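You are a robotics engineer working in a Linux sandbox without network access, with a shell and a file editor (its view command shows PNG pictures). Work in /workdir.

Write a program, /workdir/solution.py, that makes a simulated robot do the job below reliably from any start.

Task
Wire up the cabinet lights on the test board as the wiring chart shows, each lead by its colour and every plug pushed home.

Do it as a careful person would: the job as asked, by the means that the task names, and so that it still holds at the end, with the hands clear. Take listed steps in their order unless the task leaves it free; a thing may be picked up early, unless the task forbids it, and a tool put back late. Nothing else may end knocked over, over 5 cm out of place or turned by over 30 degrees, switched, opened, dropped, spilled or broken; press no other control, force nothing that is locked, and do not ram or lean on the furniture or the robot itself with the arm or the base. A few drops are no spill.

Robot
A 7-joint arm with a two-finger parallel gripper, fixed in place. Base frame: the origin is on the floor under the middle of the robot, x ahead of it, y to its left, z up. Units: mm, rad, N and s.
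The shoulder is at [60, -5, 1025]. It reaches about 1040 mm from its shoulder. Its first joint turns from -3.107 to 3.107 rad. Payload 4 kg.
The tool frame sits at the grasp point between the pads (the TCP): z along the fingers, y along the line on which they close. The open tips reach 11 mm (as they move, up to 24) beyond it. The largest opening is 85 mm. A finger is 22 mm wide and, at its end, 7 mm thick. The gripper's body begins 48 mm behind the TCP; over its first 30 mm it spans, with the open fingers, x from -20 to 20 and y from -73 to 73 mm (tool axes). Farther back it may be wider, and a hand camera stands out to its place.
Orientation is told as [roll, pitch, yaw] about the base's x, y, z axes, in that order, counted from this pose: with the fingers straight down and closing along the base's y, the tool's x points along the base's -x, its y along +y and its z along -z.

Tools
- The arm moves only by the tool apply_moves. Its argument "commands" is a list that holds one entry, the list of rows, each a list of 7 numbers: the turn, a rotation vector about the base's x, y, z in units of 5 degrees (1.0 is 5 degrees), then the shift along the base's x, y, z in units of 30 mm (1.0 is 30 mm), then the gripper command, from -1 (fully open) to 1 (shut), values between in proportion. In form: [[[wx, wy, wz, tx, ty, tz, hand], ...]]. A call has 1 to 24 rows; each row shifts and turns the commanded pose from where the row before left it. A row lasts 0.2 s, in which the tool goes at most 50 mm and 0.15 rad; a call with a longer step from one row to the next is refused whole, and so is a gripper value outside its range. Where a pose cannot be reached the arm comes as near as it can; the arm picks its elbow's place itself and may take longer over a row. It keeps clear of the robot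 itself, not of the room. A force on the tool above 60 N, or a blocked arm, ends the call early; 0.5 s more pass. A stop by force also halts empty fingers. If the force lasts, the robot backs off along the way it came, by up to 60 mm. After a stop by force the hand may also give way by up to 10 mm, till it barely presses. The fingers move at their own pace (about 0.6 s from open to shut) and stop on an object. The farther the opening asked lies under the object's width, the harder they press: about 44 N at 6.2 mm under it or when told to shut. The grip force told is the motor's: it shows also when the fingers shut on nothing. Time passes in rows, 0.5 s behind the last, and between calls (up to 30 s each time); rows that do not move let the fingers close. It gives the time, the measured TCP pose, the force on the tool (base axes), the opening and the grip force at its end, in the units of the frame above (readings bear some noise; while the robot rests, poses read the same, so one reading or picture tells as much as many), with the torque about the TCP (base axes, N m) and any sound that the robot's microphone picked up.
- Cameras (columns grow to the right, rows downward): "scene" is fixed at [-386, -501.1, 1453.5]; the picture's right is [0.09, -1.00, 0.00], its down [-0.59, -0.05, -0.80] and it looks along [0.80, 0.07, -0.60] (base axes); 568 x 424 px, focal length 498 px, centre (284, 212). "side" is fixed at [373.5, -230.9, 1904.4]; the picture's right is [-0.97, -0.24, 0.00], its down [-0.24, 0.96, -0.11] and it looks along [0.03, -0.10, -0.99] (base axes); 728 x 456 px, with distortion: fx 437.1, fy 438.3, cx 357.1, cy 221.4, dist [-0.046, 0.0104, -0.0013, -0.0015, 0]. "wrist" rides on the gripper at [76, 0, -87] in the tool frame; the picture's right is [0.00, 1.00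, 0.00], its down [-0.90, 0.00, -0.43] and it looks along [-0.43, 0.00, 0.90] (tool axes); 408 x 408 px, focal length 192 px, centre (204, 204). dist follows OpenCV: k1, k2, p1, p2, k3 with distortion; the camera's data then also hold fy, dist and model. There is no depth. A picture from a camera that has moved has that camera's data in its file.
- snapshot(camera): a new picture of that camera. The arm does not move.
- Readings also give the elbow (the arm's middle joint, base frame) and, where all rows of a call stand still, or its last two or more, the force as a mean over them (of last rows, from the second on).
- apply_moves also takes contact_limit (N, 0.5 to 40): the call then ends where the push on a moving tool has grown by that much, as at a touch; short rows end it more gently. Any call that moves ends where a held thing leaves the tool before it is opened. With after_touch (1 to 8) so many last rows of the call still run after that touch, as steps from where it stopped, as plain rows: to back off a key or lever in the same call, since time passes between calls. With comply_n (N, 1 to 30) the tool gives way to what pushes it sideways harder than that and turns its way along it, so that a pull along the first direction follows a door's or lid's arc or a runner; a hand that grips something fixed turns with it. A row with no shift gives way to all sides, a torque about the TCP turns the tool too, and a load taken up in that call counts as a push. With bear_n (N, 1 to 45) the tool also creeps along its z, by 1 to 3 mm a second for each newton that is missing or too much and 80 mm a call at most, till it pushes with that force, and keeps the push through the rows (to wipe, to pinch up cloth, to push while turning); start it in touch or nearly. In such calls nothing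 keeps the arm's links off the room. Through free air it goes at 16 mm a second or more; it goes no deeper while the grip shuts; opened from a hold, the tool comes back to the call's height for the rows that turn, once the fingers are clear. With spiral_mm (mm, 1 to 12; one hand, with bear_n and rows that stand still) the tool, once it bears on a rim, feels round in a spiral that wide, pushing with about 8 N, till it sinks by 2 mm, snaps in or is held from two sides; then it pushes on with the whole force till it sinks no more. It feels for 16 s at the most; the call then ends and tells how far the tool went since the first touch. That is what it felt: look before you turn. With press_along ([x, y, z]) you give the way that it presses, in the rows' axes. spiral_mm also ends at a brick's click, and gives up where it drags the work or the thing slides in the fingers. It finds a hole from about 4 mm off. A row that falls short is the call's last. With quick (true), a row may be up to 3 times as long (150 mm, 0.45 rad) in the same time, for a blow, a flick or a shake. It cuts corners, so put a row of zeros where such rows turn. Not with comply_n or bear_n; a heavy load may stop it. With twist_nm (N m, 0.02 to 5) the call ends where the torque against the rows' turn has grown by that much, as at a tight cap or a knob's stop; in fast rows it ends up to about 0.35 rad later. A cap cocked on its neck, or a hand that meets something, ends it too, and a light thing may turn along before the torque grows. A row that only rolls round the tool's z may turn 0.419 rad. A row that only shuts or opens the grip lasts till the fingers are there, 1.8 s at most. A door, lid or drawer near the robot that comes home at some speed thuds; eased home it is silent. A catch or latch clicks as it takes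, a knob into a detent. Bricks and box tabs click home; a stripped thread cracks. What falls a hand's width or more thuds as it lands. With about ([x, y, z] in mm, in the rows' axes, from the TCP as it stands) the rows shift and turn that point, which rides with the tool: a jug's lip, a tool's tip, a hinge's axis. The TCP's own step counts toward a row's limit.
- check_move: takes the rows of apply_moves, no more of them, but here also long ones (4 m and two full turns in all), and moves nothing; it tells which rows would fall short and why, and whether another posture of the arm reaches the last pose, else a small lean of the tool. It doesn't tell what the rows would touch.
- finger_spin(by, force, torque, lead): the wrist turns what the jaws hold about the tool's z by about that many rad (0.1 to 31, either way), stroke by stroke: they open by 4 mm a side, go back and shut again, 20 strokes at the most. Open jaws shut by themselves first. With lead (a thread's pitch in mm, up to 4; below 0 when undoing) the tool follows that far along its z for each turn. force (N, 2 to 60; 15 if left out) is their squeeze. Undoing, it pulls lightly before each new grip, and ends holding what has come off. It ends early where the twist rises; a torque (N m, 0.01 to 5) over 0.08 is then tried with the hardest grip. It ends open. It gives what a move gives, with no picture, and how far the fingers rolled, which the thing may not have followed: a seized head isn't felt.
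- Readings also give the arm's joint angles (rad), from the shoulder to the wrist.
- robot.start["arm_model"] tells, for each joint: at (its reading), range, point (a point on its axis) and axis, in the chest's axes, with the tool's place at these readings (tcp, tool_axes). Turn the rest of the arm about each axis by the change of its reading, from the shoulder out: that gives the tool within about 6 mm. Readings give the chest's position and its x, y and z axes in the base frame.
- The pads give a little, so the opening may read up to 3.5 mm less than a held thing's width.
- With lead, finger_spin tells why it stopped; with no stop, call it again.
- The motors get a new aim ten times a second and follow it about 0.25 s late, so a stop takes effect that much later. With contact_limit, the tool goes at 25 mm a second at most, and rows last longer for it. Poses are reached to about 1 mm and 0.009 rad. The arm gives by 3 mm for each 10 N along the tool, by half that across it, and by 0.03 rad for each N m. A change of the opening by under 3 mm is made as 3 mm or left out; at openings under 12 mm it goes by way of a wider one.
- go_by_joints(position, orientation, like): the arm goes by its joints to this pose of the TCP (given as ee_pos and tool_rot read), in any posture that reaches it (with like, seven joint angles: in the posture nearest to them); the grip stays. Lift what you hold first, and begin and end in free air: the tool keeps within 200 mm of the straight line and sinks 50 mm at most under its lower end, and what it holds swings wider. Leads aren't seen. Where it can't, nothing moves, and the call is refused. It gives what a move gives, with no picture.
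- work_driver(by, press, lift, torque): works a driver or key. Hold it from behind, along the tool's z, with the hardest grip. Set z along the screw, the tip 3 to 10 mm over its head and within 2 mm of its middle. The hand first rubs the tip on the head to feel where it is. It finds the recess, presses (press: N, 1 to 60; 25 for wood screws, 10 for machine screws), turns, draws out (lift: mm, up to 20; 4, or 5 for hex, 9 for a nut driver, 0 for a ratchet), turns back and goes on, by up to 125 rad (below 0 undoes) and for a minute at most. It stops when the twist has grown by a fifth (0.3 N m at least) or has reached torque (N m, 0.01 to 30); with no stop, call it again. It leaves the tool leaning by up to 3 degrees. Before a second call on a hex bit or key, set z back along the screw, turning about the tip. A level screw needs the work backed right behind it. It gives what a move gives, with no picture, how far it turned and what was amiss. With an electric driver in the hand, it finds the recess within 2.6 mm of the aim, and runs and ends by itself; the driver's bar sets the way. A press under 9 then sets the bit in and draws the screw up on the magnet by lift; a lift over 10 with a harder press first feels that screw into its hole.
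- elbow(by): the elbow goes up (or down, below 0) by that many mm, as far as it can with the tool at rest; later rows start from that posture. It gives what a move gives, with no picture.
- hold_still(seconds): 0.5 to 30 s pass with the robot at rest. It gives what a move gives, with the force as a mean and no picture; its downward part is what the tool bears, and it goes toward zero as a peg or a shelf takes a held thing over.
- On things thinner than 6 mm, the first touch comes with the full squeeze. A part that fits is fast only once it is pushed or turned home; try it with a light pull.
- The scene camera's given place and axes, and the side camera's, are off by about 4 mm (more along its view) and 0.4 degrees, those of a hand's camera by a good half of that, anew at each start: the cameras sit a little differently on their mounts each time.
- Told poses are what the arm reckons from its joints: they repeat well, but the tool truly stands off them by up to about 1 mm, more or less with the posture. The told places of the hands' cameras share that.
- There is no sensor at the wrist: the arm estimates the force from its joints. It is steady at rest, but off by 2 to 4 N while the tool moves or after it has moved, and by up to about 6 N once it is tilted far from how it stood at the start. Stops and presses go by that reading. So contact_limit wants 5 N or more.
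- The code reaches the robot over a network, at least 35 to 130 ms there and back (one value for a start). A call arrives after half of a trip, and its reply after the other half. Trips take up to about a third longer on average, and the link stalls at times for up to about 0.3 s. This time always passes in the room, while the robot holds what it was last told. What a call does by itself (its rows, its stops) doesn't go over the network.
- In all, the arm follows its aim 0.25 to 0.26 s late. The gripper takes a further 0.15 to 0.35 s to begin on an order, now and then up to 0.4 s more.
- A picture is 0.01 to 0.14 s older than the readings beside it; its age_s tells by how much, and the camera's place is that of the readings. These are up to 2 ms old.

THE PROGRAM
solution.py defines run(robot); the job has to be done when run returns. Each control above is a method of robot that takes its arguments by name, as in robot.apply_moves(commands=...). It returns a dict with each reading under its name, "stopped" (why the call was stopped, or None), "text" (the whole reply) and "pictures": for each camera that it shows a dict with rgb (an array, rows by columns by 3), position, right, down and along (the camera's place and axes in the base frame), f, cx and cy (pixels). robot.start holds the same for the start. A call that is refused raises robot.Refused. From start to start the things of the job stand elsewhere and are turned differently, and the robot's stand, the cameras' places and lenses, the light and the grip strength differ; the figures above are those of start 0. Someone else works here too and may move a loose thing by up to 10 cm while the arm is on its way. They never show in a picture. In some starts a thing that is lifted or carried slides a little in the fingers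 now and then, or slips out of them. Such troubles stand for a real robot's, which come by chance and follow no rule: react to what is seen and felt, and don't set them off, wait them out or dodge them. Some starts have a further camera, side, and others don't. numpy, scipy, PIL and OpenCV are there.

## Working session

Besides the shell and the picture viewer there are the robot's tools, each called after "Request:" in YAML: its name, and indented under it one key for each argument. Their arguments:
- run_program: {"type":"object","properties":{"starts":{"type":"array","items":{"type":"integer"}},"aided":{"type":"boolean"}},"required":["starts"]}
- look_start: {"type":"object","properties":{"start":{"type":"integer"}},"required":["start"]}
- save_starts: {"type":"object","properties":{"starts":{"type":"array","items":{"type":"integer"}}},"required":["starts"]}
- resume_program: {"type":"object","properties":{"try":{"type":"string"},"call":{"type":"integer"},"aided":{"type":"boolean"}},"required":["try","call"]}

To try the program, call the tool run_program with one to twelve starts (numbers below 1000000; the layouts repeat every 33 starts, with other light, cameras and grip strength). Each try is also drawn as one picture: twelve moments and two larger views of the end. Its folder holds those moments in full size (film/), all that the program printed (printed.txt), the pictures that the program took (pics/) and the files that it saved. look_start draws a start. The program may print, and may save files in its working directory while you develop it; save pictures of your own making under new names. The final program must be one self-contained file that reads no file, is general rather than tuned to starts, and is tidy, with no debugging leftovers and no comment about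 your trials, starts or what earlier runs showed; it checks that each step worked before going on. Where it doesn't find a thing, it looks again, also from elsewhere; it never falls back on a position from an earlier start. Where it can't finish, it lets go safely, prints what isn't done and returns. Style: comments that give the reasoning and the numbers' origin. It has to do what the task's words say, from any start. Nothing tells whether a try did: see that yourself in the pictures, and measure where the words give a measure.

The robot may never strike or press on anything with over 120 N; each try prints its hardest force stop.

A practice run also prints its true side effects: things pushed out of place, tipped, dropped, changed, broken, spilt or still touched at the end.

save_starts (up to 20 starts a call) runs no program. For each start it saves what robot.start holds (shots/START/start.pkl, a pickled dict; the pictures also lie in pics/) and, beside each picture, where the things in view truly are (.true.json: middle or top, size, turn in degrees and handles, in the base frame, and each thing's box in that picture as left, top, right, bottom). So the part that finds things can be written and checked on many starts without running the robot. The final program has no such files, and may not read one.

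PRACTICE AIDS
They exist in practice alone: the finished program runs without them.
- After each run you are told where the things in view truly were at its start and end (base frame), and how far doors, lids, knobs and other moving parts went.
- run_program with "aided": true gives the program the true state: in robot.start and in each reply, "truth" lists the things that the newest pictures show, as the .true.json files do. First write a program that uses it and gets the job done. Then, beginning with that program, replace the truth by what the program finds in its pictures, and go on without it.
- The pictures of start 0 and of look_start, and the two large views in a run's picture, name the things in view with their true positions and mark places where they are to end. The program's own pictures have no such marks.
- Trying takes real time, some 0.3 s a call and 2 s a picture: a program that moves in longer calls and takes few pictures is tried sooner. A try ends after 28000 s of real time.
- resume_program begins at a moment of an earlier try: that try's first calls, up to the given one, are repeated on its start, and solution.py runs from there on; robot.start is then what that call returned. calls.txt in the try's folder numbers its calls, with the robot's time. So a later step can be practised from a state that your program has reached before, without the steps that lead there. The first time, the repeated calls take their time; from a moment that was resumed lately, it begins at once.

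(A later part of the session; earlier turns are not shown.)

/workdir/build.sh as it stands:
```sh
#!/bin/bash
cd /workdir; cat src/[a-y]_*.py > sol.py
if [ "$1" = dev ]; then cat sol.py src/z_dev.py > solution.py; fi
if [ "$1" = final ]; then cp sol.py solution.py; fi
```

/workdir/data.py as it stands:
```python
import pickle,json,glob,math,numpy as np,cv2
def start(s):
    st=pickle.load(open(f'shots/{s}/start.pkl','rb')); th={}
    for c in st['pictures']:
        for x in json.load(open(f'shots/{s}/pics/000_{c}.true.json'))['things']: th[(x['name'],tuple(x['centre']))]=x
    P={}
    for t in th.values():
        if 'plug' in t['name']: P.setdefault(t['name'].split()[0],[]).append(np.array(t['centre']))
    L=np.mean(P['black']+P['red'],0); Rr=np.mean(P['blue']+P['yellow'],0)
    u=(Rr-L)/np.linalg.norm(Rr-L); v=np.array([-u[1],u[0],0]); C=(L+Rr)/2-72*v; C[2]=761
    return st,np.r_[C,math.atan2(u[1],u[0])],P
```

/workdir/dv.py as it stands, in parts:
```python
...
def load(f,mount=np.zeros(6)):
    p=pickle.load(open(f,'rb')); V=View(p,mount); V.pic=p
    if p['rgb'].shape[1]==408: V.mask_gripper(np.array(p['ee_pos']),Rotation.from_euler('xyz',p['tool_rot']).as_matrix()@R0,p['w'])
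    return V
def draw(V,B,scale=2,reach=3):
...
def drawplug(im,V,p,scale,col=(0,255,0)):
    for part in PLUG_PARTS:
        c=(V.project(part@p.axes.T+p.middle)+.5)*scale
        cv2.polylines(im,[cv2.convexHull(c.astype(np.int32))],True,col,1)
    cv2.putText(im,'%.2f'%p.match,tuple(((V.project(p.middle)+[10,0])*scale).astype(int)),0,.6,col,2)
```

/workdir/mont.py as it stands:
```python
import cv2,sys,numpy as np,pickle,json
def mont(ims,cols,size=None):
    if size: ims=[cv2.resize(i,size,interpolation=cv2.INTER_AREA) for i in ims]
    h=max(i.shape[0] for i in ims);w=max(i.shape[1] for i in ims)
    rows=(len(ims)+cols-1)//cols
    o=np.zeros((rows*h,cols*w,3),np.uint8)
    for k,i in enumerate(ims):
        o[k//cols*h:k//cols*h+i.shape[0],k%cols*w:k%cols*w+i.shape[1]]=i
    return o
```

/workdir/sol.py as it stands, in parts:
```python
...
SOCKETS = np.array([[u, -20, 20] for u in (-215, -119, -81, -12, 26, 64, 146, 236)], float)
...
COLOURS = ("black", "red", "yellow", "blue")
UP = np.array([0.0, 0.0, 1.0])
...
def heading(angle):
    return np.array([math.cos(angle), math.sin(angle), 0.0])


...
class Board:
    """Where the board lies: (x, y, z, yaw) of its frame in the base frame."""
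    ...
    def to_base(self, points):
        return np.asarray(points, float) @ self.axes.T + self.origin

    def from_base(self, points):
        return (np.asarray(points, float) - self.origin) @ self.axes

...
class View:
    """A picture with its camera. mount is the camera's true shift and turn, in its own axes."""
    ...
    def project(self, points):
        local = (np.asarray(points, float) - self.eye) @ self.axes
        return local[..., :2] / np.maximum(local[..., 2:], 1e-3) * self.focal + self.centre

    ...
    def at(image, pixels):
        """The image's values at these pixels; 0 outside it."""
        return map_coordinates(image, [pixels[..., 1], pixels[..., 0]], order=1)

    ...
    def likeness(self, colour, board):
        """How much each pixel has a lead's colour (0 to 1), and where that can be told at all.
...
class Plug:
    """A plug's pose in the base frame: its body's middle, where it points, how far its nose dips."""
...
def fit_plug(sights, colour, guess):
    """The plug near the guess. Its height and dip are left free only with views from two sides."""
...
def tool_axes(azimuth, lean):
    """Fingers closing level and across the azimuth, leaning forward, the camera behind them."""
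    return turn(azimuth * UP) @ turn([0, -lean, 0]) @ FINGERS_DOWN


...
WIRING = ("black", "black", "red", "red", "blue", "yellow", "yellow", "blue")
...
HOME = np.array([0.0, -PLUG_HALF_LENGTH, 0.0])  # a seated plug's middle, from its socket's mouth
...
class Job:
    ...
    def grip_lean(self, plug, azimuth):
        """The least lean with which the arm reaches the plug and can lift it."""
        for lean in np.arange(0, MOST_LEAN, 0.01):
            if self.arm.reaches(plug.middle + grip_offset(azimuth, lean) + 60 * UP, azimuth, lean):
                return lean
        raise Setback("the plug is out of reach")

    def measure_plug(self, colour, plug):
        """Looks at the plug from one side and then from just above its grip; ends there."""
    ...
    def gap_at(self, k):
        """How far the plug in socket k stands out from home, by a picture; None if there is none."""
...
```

View /workdir/v/a.png

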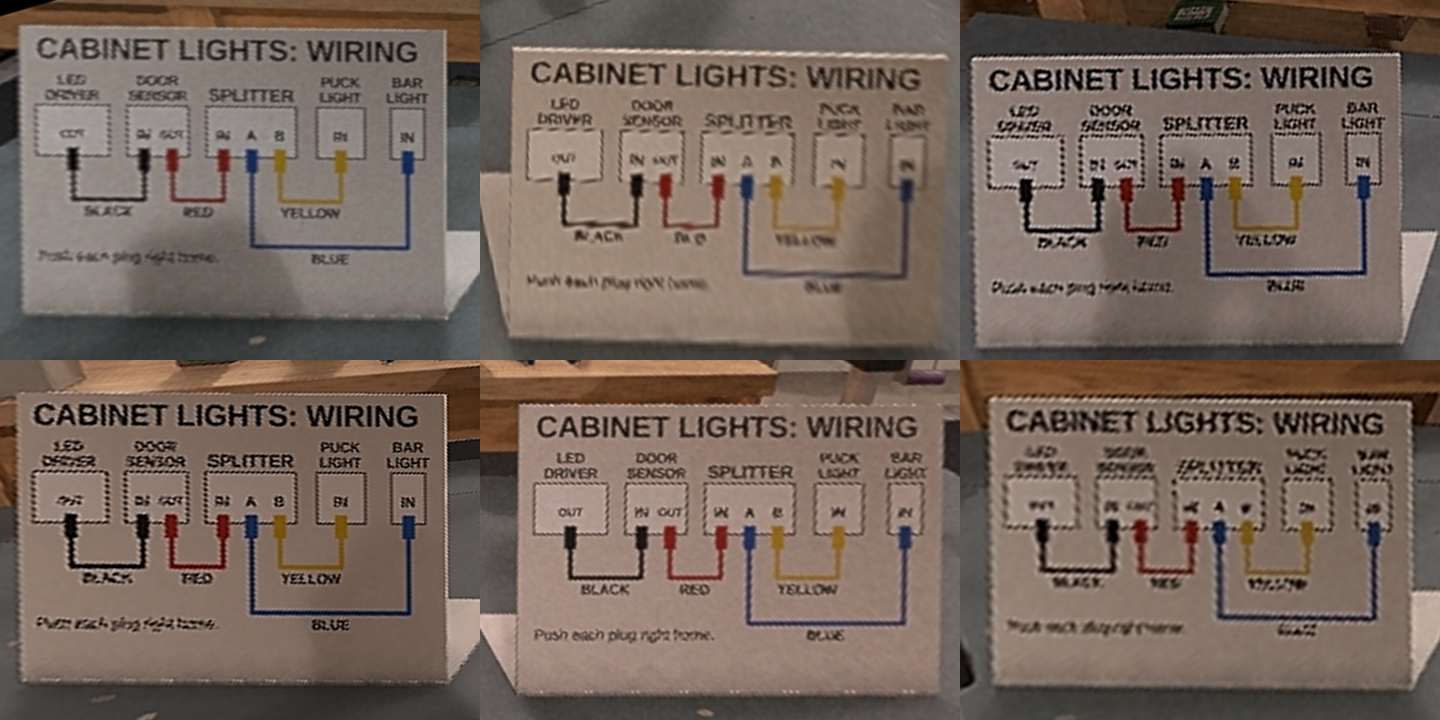

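```bash
cd /workdir && cat > src/e_chart.py <<'E'

# ---------------------------------------------------------------------------------------------
# Reading the chart
# ---------------------------------------------------------------------------------------------

# The chart stands behind the board and draws the sockets in a row, at 0.743 of their true spacing,
# each with an 11 mm wide plug in its lead's colour. That row is some 130 mm over the board's top.
CHART_MARKS = 0.743 * (SOCKETS[:, 0] - SOCKETS[[0, -1], 0].mean())
CHART_ROW = np.array([0.0, 290.0, 130.0])
# The share of the paper's red, green and blue that each ink takes away.
INKS = {"black": (0.85, 0.85, 0.85), "red": (0.15, 0.8, 0.8), "yellow": (0.0, 0.25, 0.85), "blue": (0.8, 0.55, 0.05)}


def read_chart(view, board):
    """The colour that the chart gives each socket, or None if this view doesn't show them all."""
    paper = cv2.morphologyEx(cv2.GaussianBlur(view.rgb, (0, 0), 0.7), cv2.MORPH_CLOSE, np.ones((15, 15)))
    ink = np.clip(1 - view.rgb / np.maximum(paper, 30), 0, 1) * view.clear[..., None]
    strongest = np.minimum(ink.max(2), 0.5)  # so that pale yellow weighs as much as black
    cell = 2.0
    offsets = np.arange(-190, 191, cell)
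    comb = cv2.GaussianBlur((np.abs(offsets[:, None] - CHART_MARKS).min(1) < 5.5).astype(np.float32)[None], (0, 0), 1.0)
    along, behind = np.meshgrid(np.arange(-450, 451, cell), np.arange(-170, 171, 4.0))
    best, marks = 0.0, None
    for yaw in np.radians(np.arange(-35, 36, 1.5)):
        level = along[..., None] * heading(yaw) + behind[..., None] * heading(yaw + math.pi / 2)
        for height in (-12, 0, 12):
            plane = board.to_base(CHART_ROW + level + height * UP)
            flat = view.at(strongest, view.project(plane))
            flat[:, ::2] += 0.02  # keeps the correlation defined where the picture is blank
            _, score, _, (column, row) = cv2.minMaxLoc(cv2.matchTemplate(flat, comb, cv2.TM_CCOEFF_NORMED))
            if score > best:
                best = score
                marks = plane[row, column + len(offsets) // 2] + CHART_MARKS[:, None] * heading(board.yaw + yaw)
    if best < 0.75:  # the row scores 0.8 and more, a line of text under 0.65
        return None
    pixels = view.project(marks)
    seen = np.array([view.at(cv2.blur(ink[..., channel], (3, 3)), pixels) for channel in range(3)]).T
    # Blur thins an ink but doesn't change its hue, so only the direction is compared.
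    inks = np.array([INKS[colour] for colour in COLOURS])
    alike = (seen / np.maximum(np.linalg.norm(seen, axis=1, keepdims=True), 0.15)) @ (inks.T / np.linalg.norm(inks, axis=1))
    wiring = [COLOURS[i] for i in alike.argmax(1)]
    print(round(best,2), alike.max(1).min().round(3), np.diff(np.sort(alike,1)[:,-2:]).min().round(3), board.from_base(marks.mean(0)).round(), end=' ')
    if alike.max(1).min() < 0.95 or any(wiring.count(colour) != 2 for colour in COLOURS):
        return None
    return wiring
E
./build.sh; sed -i 's/if best < 0.75:/if best < 0.1:/' sol.py; cat > t6.py <<'E'
from dv import *
for s in range(33):
    st,B,P=start(s); t=time.time()
    print(s,end=' '); w=read_chart(View(st['pictures']['scene']),Board(B)); print(w==list(WIRING) if w else None, round(time.time()-t,1))
E
python3 t6.py
```

```text
0 0.96 0.958 0.003 [ 82. 275. 118.] None 1.0
1 0.97 0.966 0.019 [-55. 279. 130.] None 1.0
2 0.96 0.961 0.008 [-62. 280. 118.] None 1.0
3 0.95 0.958 0.001 [-30. 333. 118.] None 1.0
4 0.97 0.967 0.021 [-93. 277. 118.] None 1.0
5 0.95 0.975 0.032 [-76. 290. 118.] None 1.0
6 0.96 0.97 0.028 [-93. 324. 130.] None 1.0
7 0.95 0.969 0.026 [ 84. 248. 130.] None 1.0
8 0.95 0.975 0.029 [-128.  315.  118.] None 1.0
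9 0.94 0.961 0.009 [ -5. 271. 118.] None 1.0
10 0.97 0.964 0.014 [-108.  335.  118.] None 1.0
11 0.96 0.98 0.02 [ 89. 282. 118.] None 0.7
12 0.95 0.959 0.004 [ 74. 294. 118.] None 0.6
13 0.96 0.958 0.002 [ 61. 258. 118.] None 0.6
14 0.96 0.974 0.018 [ 22. 276. 118.] None 0.6
15 0.96 0.965 0.017 [-78. 285. 130.] None 0.6
16 0.96 0.975 0.018 [ 71. 312. 118.] None 0.7
17 0.97 0.976 0.032 [ 11. 249. 130.] None 0.6
18 0.97 0.973 0.025 [ 21. 235. 118.] None 0.6
19 0.96 0.974 0.024 [  9. 316. 130.] None 0.6
20 0.94 0.96 0.006 [ 62. 287. 118.] None 0.6
21 0.96 0.976 0.027 [-28. 277. 130.] None 0.6
22 0.97 0.977 0.016 [-98. 267. 118.] None 0.6
23 0.97 0.972 0.003 [ 77. 312. 118.] None 0.6
24 0.95 0.977 0.022 [-46. 284. 118.] None 0.6
25 0.96 0.971 0.024 [-38. 290. 118.] None 0.9
26 0.97 0.971 0.03 [-69. 329. 118.] None 0.6
27 0.95 0.959 0.004 [-146.  254.  118.] None 0.8
28 0.96 0.958 0.002 [-100.  293.  118.] None 0.5
29 0.96 0.965 0.017 [ 54. 307. 118.] None 0.6
30 0.97 0.972 0.03 [-92. 312. 118.] None 0.6
31 0.97 0.962 0.011 [ 40. 283. 130.] None 0.6
32 0.97 0.975 0.027 [182. 335. 118.] None 0.6
```

```bash
cd /workdir && ./build.sh; sed -i 's/^    print(round(best,2).*/    SEEN.append(seen)/' sol.py; echo "SEEN=[]" >> sol.py; cat > t6b.py <<'E'
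from dv import *
import sol
for s in range(33):
    st,B,P=start(s); read_chart(View(st['pictures']['scene']),Board(B))
S=np.array(sol.SEEN); 
for k in range(8): print(WIRING[k],S[:,k].mean(0).round(2),S[:,k].min(0).round(2),S[:,k].max(0).round(2))
E
python3 t6b.py
```

```text
black [0.78 0.81 0.82] [0.47 0.48 0.49] [0.88 0.93 0.96]
black [0.78 0.81 0.83] [0.52 0.55 0.57] [0.88 0.9  0.92]
red [0.33 0.73 0.76] [0.28 0.49 0.52] [0.36 0.82 0.87]
red [0.34 0.73 0.77] [0.29 0.6  0.65] [0.39 0.84 0.89]
blue [0.73 0.63 0.38] [0.49 0.45 0.31] [0.86 0.72 0.45]
yellow [0.09 0.21 0.67] [0.08 0.18 0.51] [0.11 0.24 0.84]
yellow [0.09 0.21 0.65] [0.06 0.16 0.46] [0.12 0.24 0.87]
blue [0.68 0.6  0.37] [0.48 0.43 0.28] [0.84 0.7  0.44]
```

```bash
cd /workdir && sed -i 's/^INKS = .*/INKS = {"black": (0.78, 0.81, 0.82), "red": (0.33, 0.73, 0.76), "yellow": (0.09, 0.21, 0.66), "blue": (0.7, 0.62, 0.38)}/' src/e_chart.py && ./build.sh && python3 t6.py | awk '{print $3,$4,$(NF-1)}' | sort | sed -n '1,3p;31,33p'; python3 t6.py | grep -c True;  python3 t6.py | awk '{print $4}' | sort | head -3
sed -i '/^    print(round(best,2)/d; s/if best < 0.75:  # the row scores 0.8 and more, a line of text under 0.65/if best < 0.8:  # the row scores over 0.9/; s/alike.max(1).min() < 0.95/alike.max(1).min() < 0.98/' src/e_chart.py; ./build.sh
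cat > t7.py <<'E'
from dv import *
import re
ims=[]
for d in sorted(glob.glob('runs/012_*')):
    for f in sorted(glob.glob(d+'/*gap_at.pkl')):
        p=pickle.load(open(f,'rb')); V=load(f,p['mount']); B=Board(p['board'])
        k=np.abs(SOCKETS[:,0]-B.from_base(p['ee_pos'])[0]).argmin()
        if k>1: continue
        pl=fit_plug([(V,*V.likeness('black',B))],'black',Plug(B.to_base(SOCKETS[k]+HOME),B.yaw+math.pi/2))
        L,U=V.likeness('black',B); im=draw(V,None,5); drawplug(im,V,pl,5); c=(V.project(pl.middle)*5).astype(int)
        l2=cv2.resize((np.dstack([L*U,L*U,1-U*(1-L)])*255).clip(0,255).astype(np.uint8),None,fx=5,fy=5,interpolation=cv2.INTER_NEAREST)
        sl=np.s_[c[1]-250:c[1]+150,c[0]-90:c[0]+90]; ims.append(np.hstack([im[sl],l2[sl]]))
cv2.imwrite('v/a.png',mont(ims[:8],4))
E
python3 t7.py
```

```text
0.993 0.008 True
0.993 0.032 True
0.996 0.019 True
1.0 0.03 True
1.0 0.03 True
1.0 0.03 True
33
0.008
0.016
0.018
```

View /workdir/v/a.png

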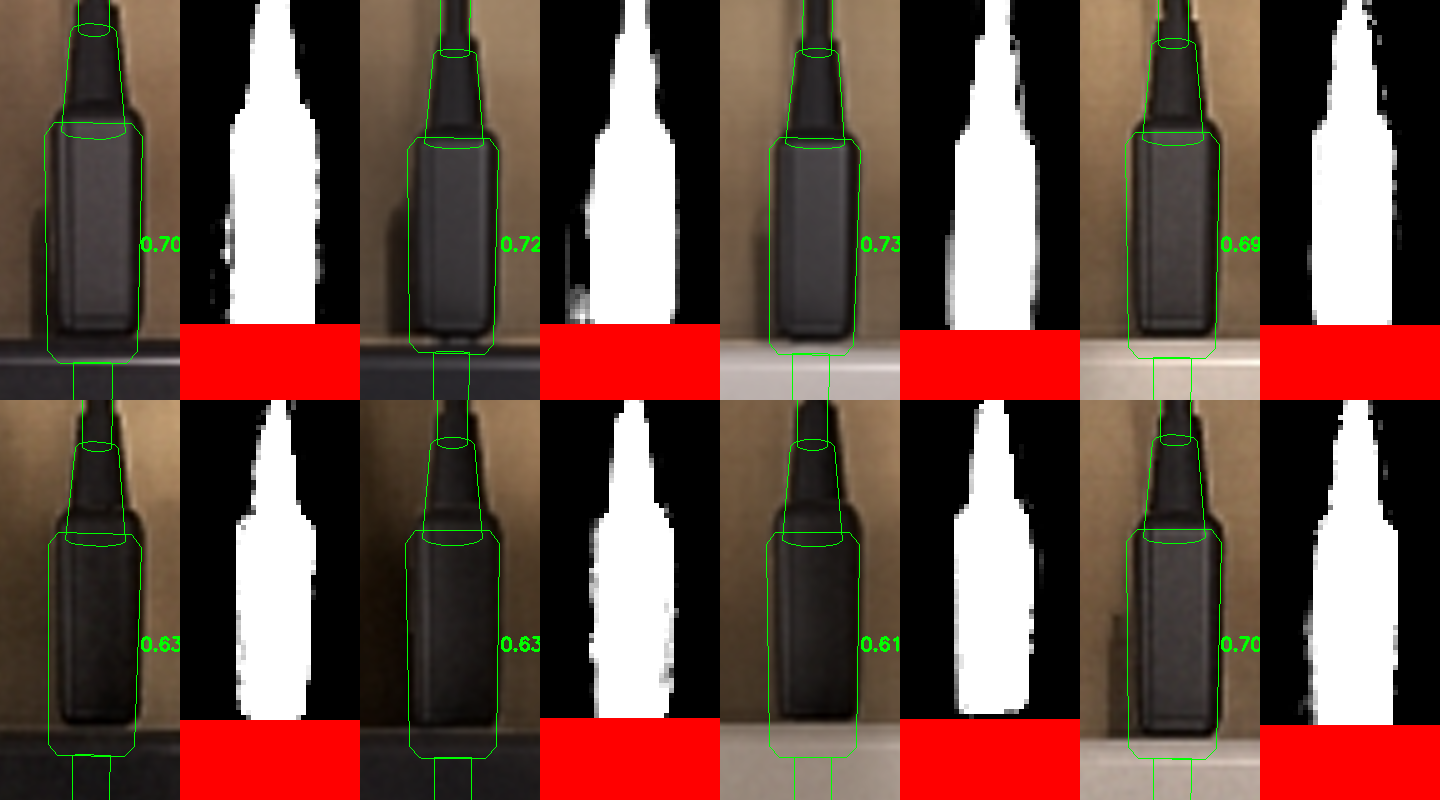

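```bash
cd /workdir && cat > t8.py <<'E'
from dv import *
import sol
data=[]
for d in sorted(glob.glob('runs/012_*')):
    for f in sorted(glob.glob(d+'/*gap_at.pkl')):
        p=pickle.load(open(f,'rb')); V=load(f,p['mount']); B=Board(p['board'])
        k=np.abs(SOCKETS[:,0]-B.from_base(p['ee_pos'])[0]).argmin()
        data.append((V,B,k,V.likeness(WIRING[k],B)))
def parts(hw,bev,r1,r2):
    half = np.array([13,hw,hw]); signs = np.array([(x, y, z) for x in (1, -1) for y in (1, -1) for z in (1, -1)])
    body = np.vstack([signs * (half - bev * (1 - face)) for face in np.eye(3)])
    def cone(*rings):
        angles = np.arange(10) * math.pi / 5
        return np.array([(x, r * math.cos(a), r * math.sin(a)) for x, r in rings for a in angles])
    return body, cone((-13, r1), (-23, r2)), cone((-23, 1.9), (-45, 1.9)), cone((13, 2.7), (22, 2.7))
for a in [(6,1.3,4,2.8),(5.6,1.3,4,2.8),(5.3,1.3,4,2.8),(5.5,1.3,4.3,3),(5.5,1.8,4,2.8)]:
    sol.PLUG_PARTS=parts(*a); R={}
    for V,B,k,L in data:
        pl=sol.fit_plug([(V,*L)],WIRING[k],Plug(B.to_base(SOCKETS[k]+HOME),B.yaw+math.pi/2))
        R.setdefault(WIRING[k],[]).append((-(B.from_base(pl.middle)-SOCKETS[k]-HOME)[1],pl.match))
    print(a,{c:(np.mean(r,0).round(2).tolist(),np.std(r,0)[0].round(2)) for c,r in R.items()})
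E
python3 t8.py | sed 's/np.float64//g'
```

```text
(6, 1.3, 4, 2.8) {'yellow': ([0.4, 0.91], (0.48)), 'blue': ([-0.17, 0.89], (0.25)), 'red': ([-0.04, 0.91], (0.35)), 'black': ([-2.57, 0.68], (0.47))}
(5.6, 1.3, 4, 2.8) {'yellow': ([0.41, 0.89], (0.47)), 'blue': ([-0.17, 0.89], (0.24)), 'red': ([-0.01, 0.88], (0.34)), 'black': ([-2.11, 0.7], (0.41))}
(5.3, 1.3, 4, 2.8) {'yellow': ([0.43, 0.86], (0.47)), 'blue': ([-0.15, 0.87], (0.23)), 'red': ([0.01, 0.86], (0.33)), 'black': ([-1.83, 0.7], (0.47))}
(5.5, 1.3, 4.3, 3) {'yellow': ([0.33, 0.88], (0.45)), 'blue': ([-0.25, 0.88], (0.24)), 'red': ([-0.11, 0.87], (0.33)), 'black': ([-2.77, 0.68], (0.68))}
(5.5, 1.8, 4, 2.8) {'yellow': ([0.4, 0.88], (0.45)), 'blue': ([-0.17, 0.89], (0.23)), 'red': ([-0.0, 0.88], (0.33)), 'black': ([-1.69, 0.7], (0.48))}
```

```bash
cd /workdir && cat > t8.py <<'E'
from dv import *
import sol
data=[]
for d in sorted(glob.glob('runs/012_*')):
    for f in sorted(glob.glob(d+'/*gap_at.pkl')):
        p=pickle.load(open(f,'rb')); V=load(f,p['mount']); B=Board(p['board'])
        k=np.abs(SOCKETS[:,0]-B.from_base(p['ee_pos'])[0]).argmin()
        if k<2: data.append((V,B,k,V.likeness(WIRING[k],B)))
oo=sol.outside_outline
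for a in [0,.4,.8,1.1]:
    sol.outside_outline=lambda *x: oo(*x)+a; R={}
    for V,B,k,L in data:
      for sh in (0,-4.6):
        pl=sol.fit_plug([(V,*L)],WIRING[k],Plug(B.to_base(SOCKETS[k]+HOME+[0,sh,0]),B.yaw+math.pi/2))
        R.setdefault(sh,[]).append((-(B.from_base(pl.middle)-SOCKETS[k]-HOME)[1],pl.match))
    print(a,{c:(np.mean(r,0).round(2).tolist(),np.std(r,0)[0].round(2)) for c,r in R.items()})
# loose black plugs: error along axis and match
fs=[f for d in sorted(glob.glob('runs/012_*')) for f in sorted(glob.glob(d+'/*measure_plug.pkl'))]
D=[]
for f in fs:
    p=pickle.load(open(f,'rb')); B=Board(p['board'])
    for t in p['truth']:
        c=np.array(t['centre'],float)
        if t['name']=='black plug' and np.linalg.norm((c-p['ee_pos'])[:2])<60 and c[2]<772:
            V=load(f,p['mount']); D.append((V,B,t,V.likeness('black',B)))
D=D[::2]
for a in [0,.4,.8,1.1]:
    sol.outside_outline=lambda *x: oo(*x)+a; R=[]
    for V,B,t,L in D:
        g=Plug(t['centre'],math.radians(t['yaw']+90)); pl=sol.fit_plug([(V,*L)],'black',g); R.append([*((pl.middle-g.middle)@g.axes)[:2],pl.match])
    print(a,len(R),np.mean(R,0).round(2),np.std(R,0).round(2))
E
python3 t8.py | sed 's/np.float64//g'
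```

```text
0 {0: ([-2.57, 0.68], (0.47)), -4.6: ([-2.56, 0.68], (0.48))}
0.4 {0: ([-1.6, 0.7], (0.4)), -4.6: ([-1.58, 0.7], (0.39))}
0.8 {0: ([-0.75, 0.72], (0.39)), -4.6: ([-0.72, 0.72], (0.44))}
1.1 {0: ([-0.15, 0.74], (0.32)), -4.6: ([0.05, 0.74], (0.52))}
0 34 [-1.62 -0.29  0.74] [1.01 0.67 0.06]
0.4 34 [-1.48 -0.31  0.75] [1.03 0.64 0.08]
0.8 34 [-1.52 -0.34  0.73] [1.01 0.73 0.1 ]
1.1 34 [-1.49 -0.41  0.7 ] [1.14 0.91 0.11]
```

```bash
cd /workdir && cat > t9.py <<'E'
from dv import *
class R: pass
for s in range(33):
    st,Bp,P=start(s); r=R(); r.start=st; J=Job(r); B=J.board=Board(Bp); A=J.arm
    m=st['arm_model']; jt=np.array(m['point']); l1=np.linalg.norm(jt[3]-jt[1]); l2=np.linalg.norm(jt[5]-jt[3])
    def bend(tcp,az,lean):
        z=tool_axes(az,lean)[:,2]; w=tcp-A.hand_length*z; d=w-A.shoulder; D=np.linalg.norm(d); n=d/D
        a=(l1*l1-l2*l2+D*D)/(2*D); h=math.sqrt(max(l1*l1-a*a,0)); up=UP-n*n[2]; up/=np.linalg.norm(up)
        e=A.shoulder+a*n+h*up; f=(w-e)/l2; return math.acos(f@z)
    o=[]
    for u,k in ((297,5),(387,4),(443,7),(-297,3),(-387,1),(-443,0)):
        p=Plug(B.to_base([u,72,6]),J.forward)
        try: l=J.grip_lean(p,p.azimuth)
        except Setback: l=9
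        o.append('%.2f/%.2f'%(l,bend(B.to_base(SOCKETS[k]+[0,-30,20]),J.forward,l)))
    print(s,B.from_base(A.shoulder).round(),*o)
print(l1,l2,A.hand_length)
E
python3 t9.py
```

```text
0 [-101. -580.  264.] 0.22/0.53 0.45/0.16 9.00/2.13 0.00/0.85 0.04/0.77 0.12/0.66
1 [ -16. -571.  264.] 0.05/0.74 0.21/0.45 0.34/0.44 0.00/0.81 0.14/0.60 0.26/0.48
2 [ -82. -491.  264.] 0.00/0.69 0.12/0.48 0.29/0.50 0.00/0.66 0.00/0.65 0.00/0.68
3 [  29. -479.  264.] 0.00/0.62 0.00/0.62 0.00/0.72 0.00/0.63 0.00/0.67 0.10/0.61
4 [  20. -512.  264.] 0.00/0.69 0.00/0.69 0.07/0.68 0.00/0.69 0.04/0.67 0.17/0.55
5 [  28. -416.  264.] 0.00/0.50 0.00/0.50 0.00/0.61 0.00/0.50 0.00/0.55 0.00/0.64
6 [-212. -464.  264.] 0.16/0.55 0.51/0.34 9.00/2.11 0.00/0.68 0.00/0.61 0.00/0.59
7 [  46. -566.  264.] 0.00/0.80 0.08/0.67 0.18/0.59 0.08/0.67 0.26/0.43 0.40/0.38
8 [ -94. -581.  264.] 0.21/0.54 0.42/0.17 0.61/0.42 0.00/0.85 0.05/0.75 0.13/0.65
9 [ -25. -429.  264.] 0.00/0.54 0.00/0.53 0.00/0.68 0.00/0.53 0.00/0.55 0.00/0.61
10 [ -29. -422.  264.] 0.00/0.53 0.00/0.52 0.00/0.68 0.00/0.51 0.00/0.53 0.00/0.60
11 [ -49. -577.  264.] 0.12/0.65 0.30/0.32 0.45/0.39 0.00/0.83 0.10/0.67 0.20/0.55
12 [ 138. -471.  264.] 0.00/0.62 0.00/0.63 0.00/0.63 0.00/0.66 0.23/0.44 0.45/0.45
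13 [   4. -475.  264.] 0.00/0.62 0.00/0.61 0.00/0.73 0.00/0.61 0.00/0.65 0.02/0.69
14 [-143. -562.  264.] 0.26/0.47 0.53/0.23 9.00/2.00 0.00/0.83 0.00/0.79 0.00/0.80
15 [ -70. -565.  264.] 0.12/0.64 0.31/0.29 0.48/0.39 0.00/0.81 0.03/0.75 0.13/0.63
16 [ -41. -556.  264.] 0.04/0.74 0.22/0.41 0.36/0.43 0.00/0.78 0.05/0.71 0.16/0.59
17 [  17. -551.  264.] 0.00/0.77 0.08/0.63 0.20/0.56 0.00/0.77 0.15/0.56 0.28/0.46
18 [-119. -604.  264.] 0.33/0.41 0.58/0.22 9.00/1.97 0.00/0.91 0.08/0.75 0.16/0.63
19 [ -58. -566.  264.] 0.10/0.67 0.29/0.32 0.44/0.40 0.00/0.81 0.06/0.71 0.16/0.59
20 [ -69. -489.  264.] 0.00/0.68 0.08/0.53 0.24/0.53 0.00/0.65 0.00/0.65 0.00/0.69
21 [   4. -470.  264.] 0.00/0.61 0.00/0.60 0.00/0.72 0.00/0.60 0.00/0.64 0.01/0.70
22 [-107. -531.  264.] 0.09/0.65 0.31/0.26 0.50/0.44 0.00/0.74 0.00/0.73 0.00/0.75
23 [-163. -409.  264.] 0.00/0.61 0.14/0.38 0.38/0.54 0.00/0.54 0.00/0.49 0.00/0.49
24 [-131. -494.  264.] 0.03/0.69 0.28/0.28 0.48/0.47 0.00/0.68 0.00/0.65 0.00/0.67
25 [ -87. -520.  264.] 0.02/0.72 0.22/0.37 0.39/0.45 0.00/0.72 0.00/0.71 0.00/0.74
26 [ -22. -579.  264.] 0.08/0.71 0.24/0.42 0.37/0.42 0.02/0.80 0.15/0.59 0.27/0.47
27 [  61. -493.  264.] 0.00/0.65 0.00/0.65 0.00/0.72 0.00/0.66 0.08/0.60 0.23/0.50
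28 [-112. -541.  264.] 0.13/0.61 0.36/0.22 0.55/0.44 0.00/0.77 0.00/0.75 0.00/0.77
29 [-116. -604.  264.] 0.33/0.41 0.57/0.21 9.00/1.97 0.00/0.91 0.09/0.73 0.17/0.62
30 [  40. -434.  264.] 0.00/0.54 0.00/0.54 0.00/0.63 0.00/0.54 0.00/0.60 0.00/0.69
31 [ -94. -614.  264.] 0.31/0.44 0.53/0.14 9.00/1.96 0.04/0.86 0.15/0.65 0.23/0.54
32 [ -40. -577.  264.] 0.10/0.68 0.28/0.35 0.42/0.39 0.00/0.83 0.12/0.63 0.22/0.53
420.7331933660571 314.42622346108476 309.50006462034867
```

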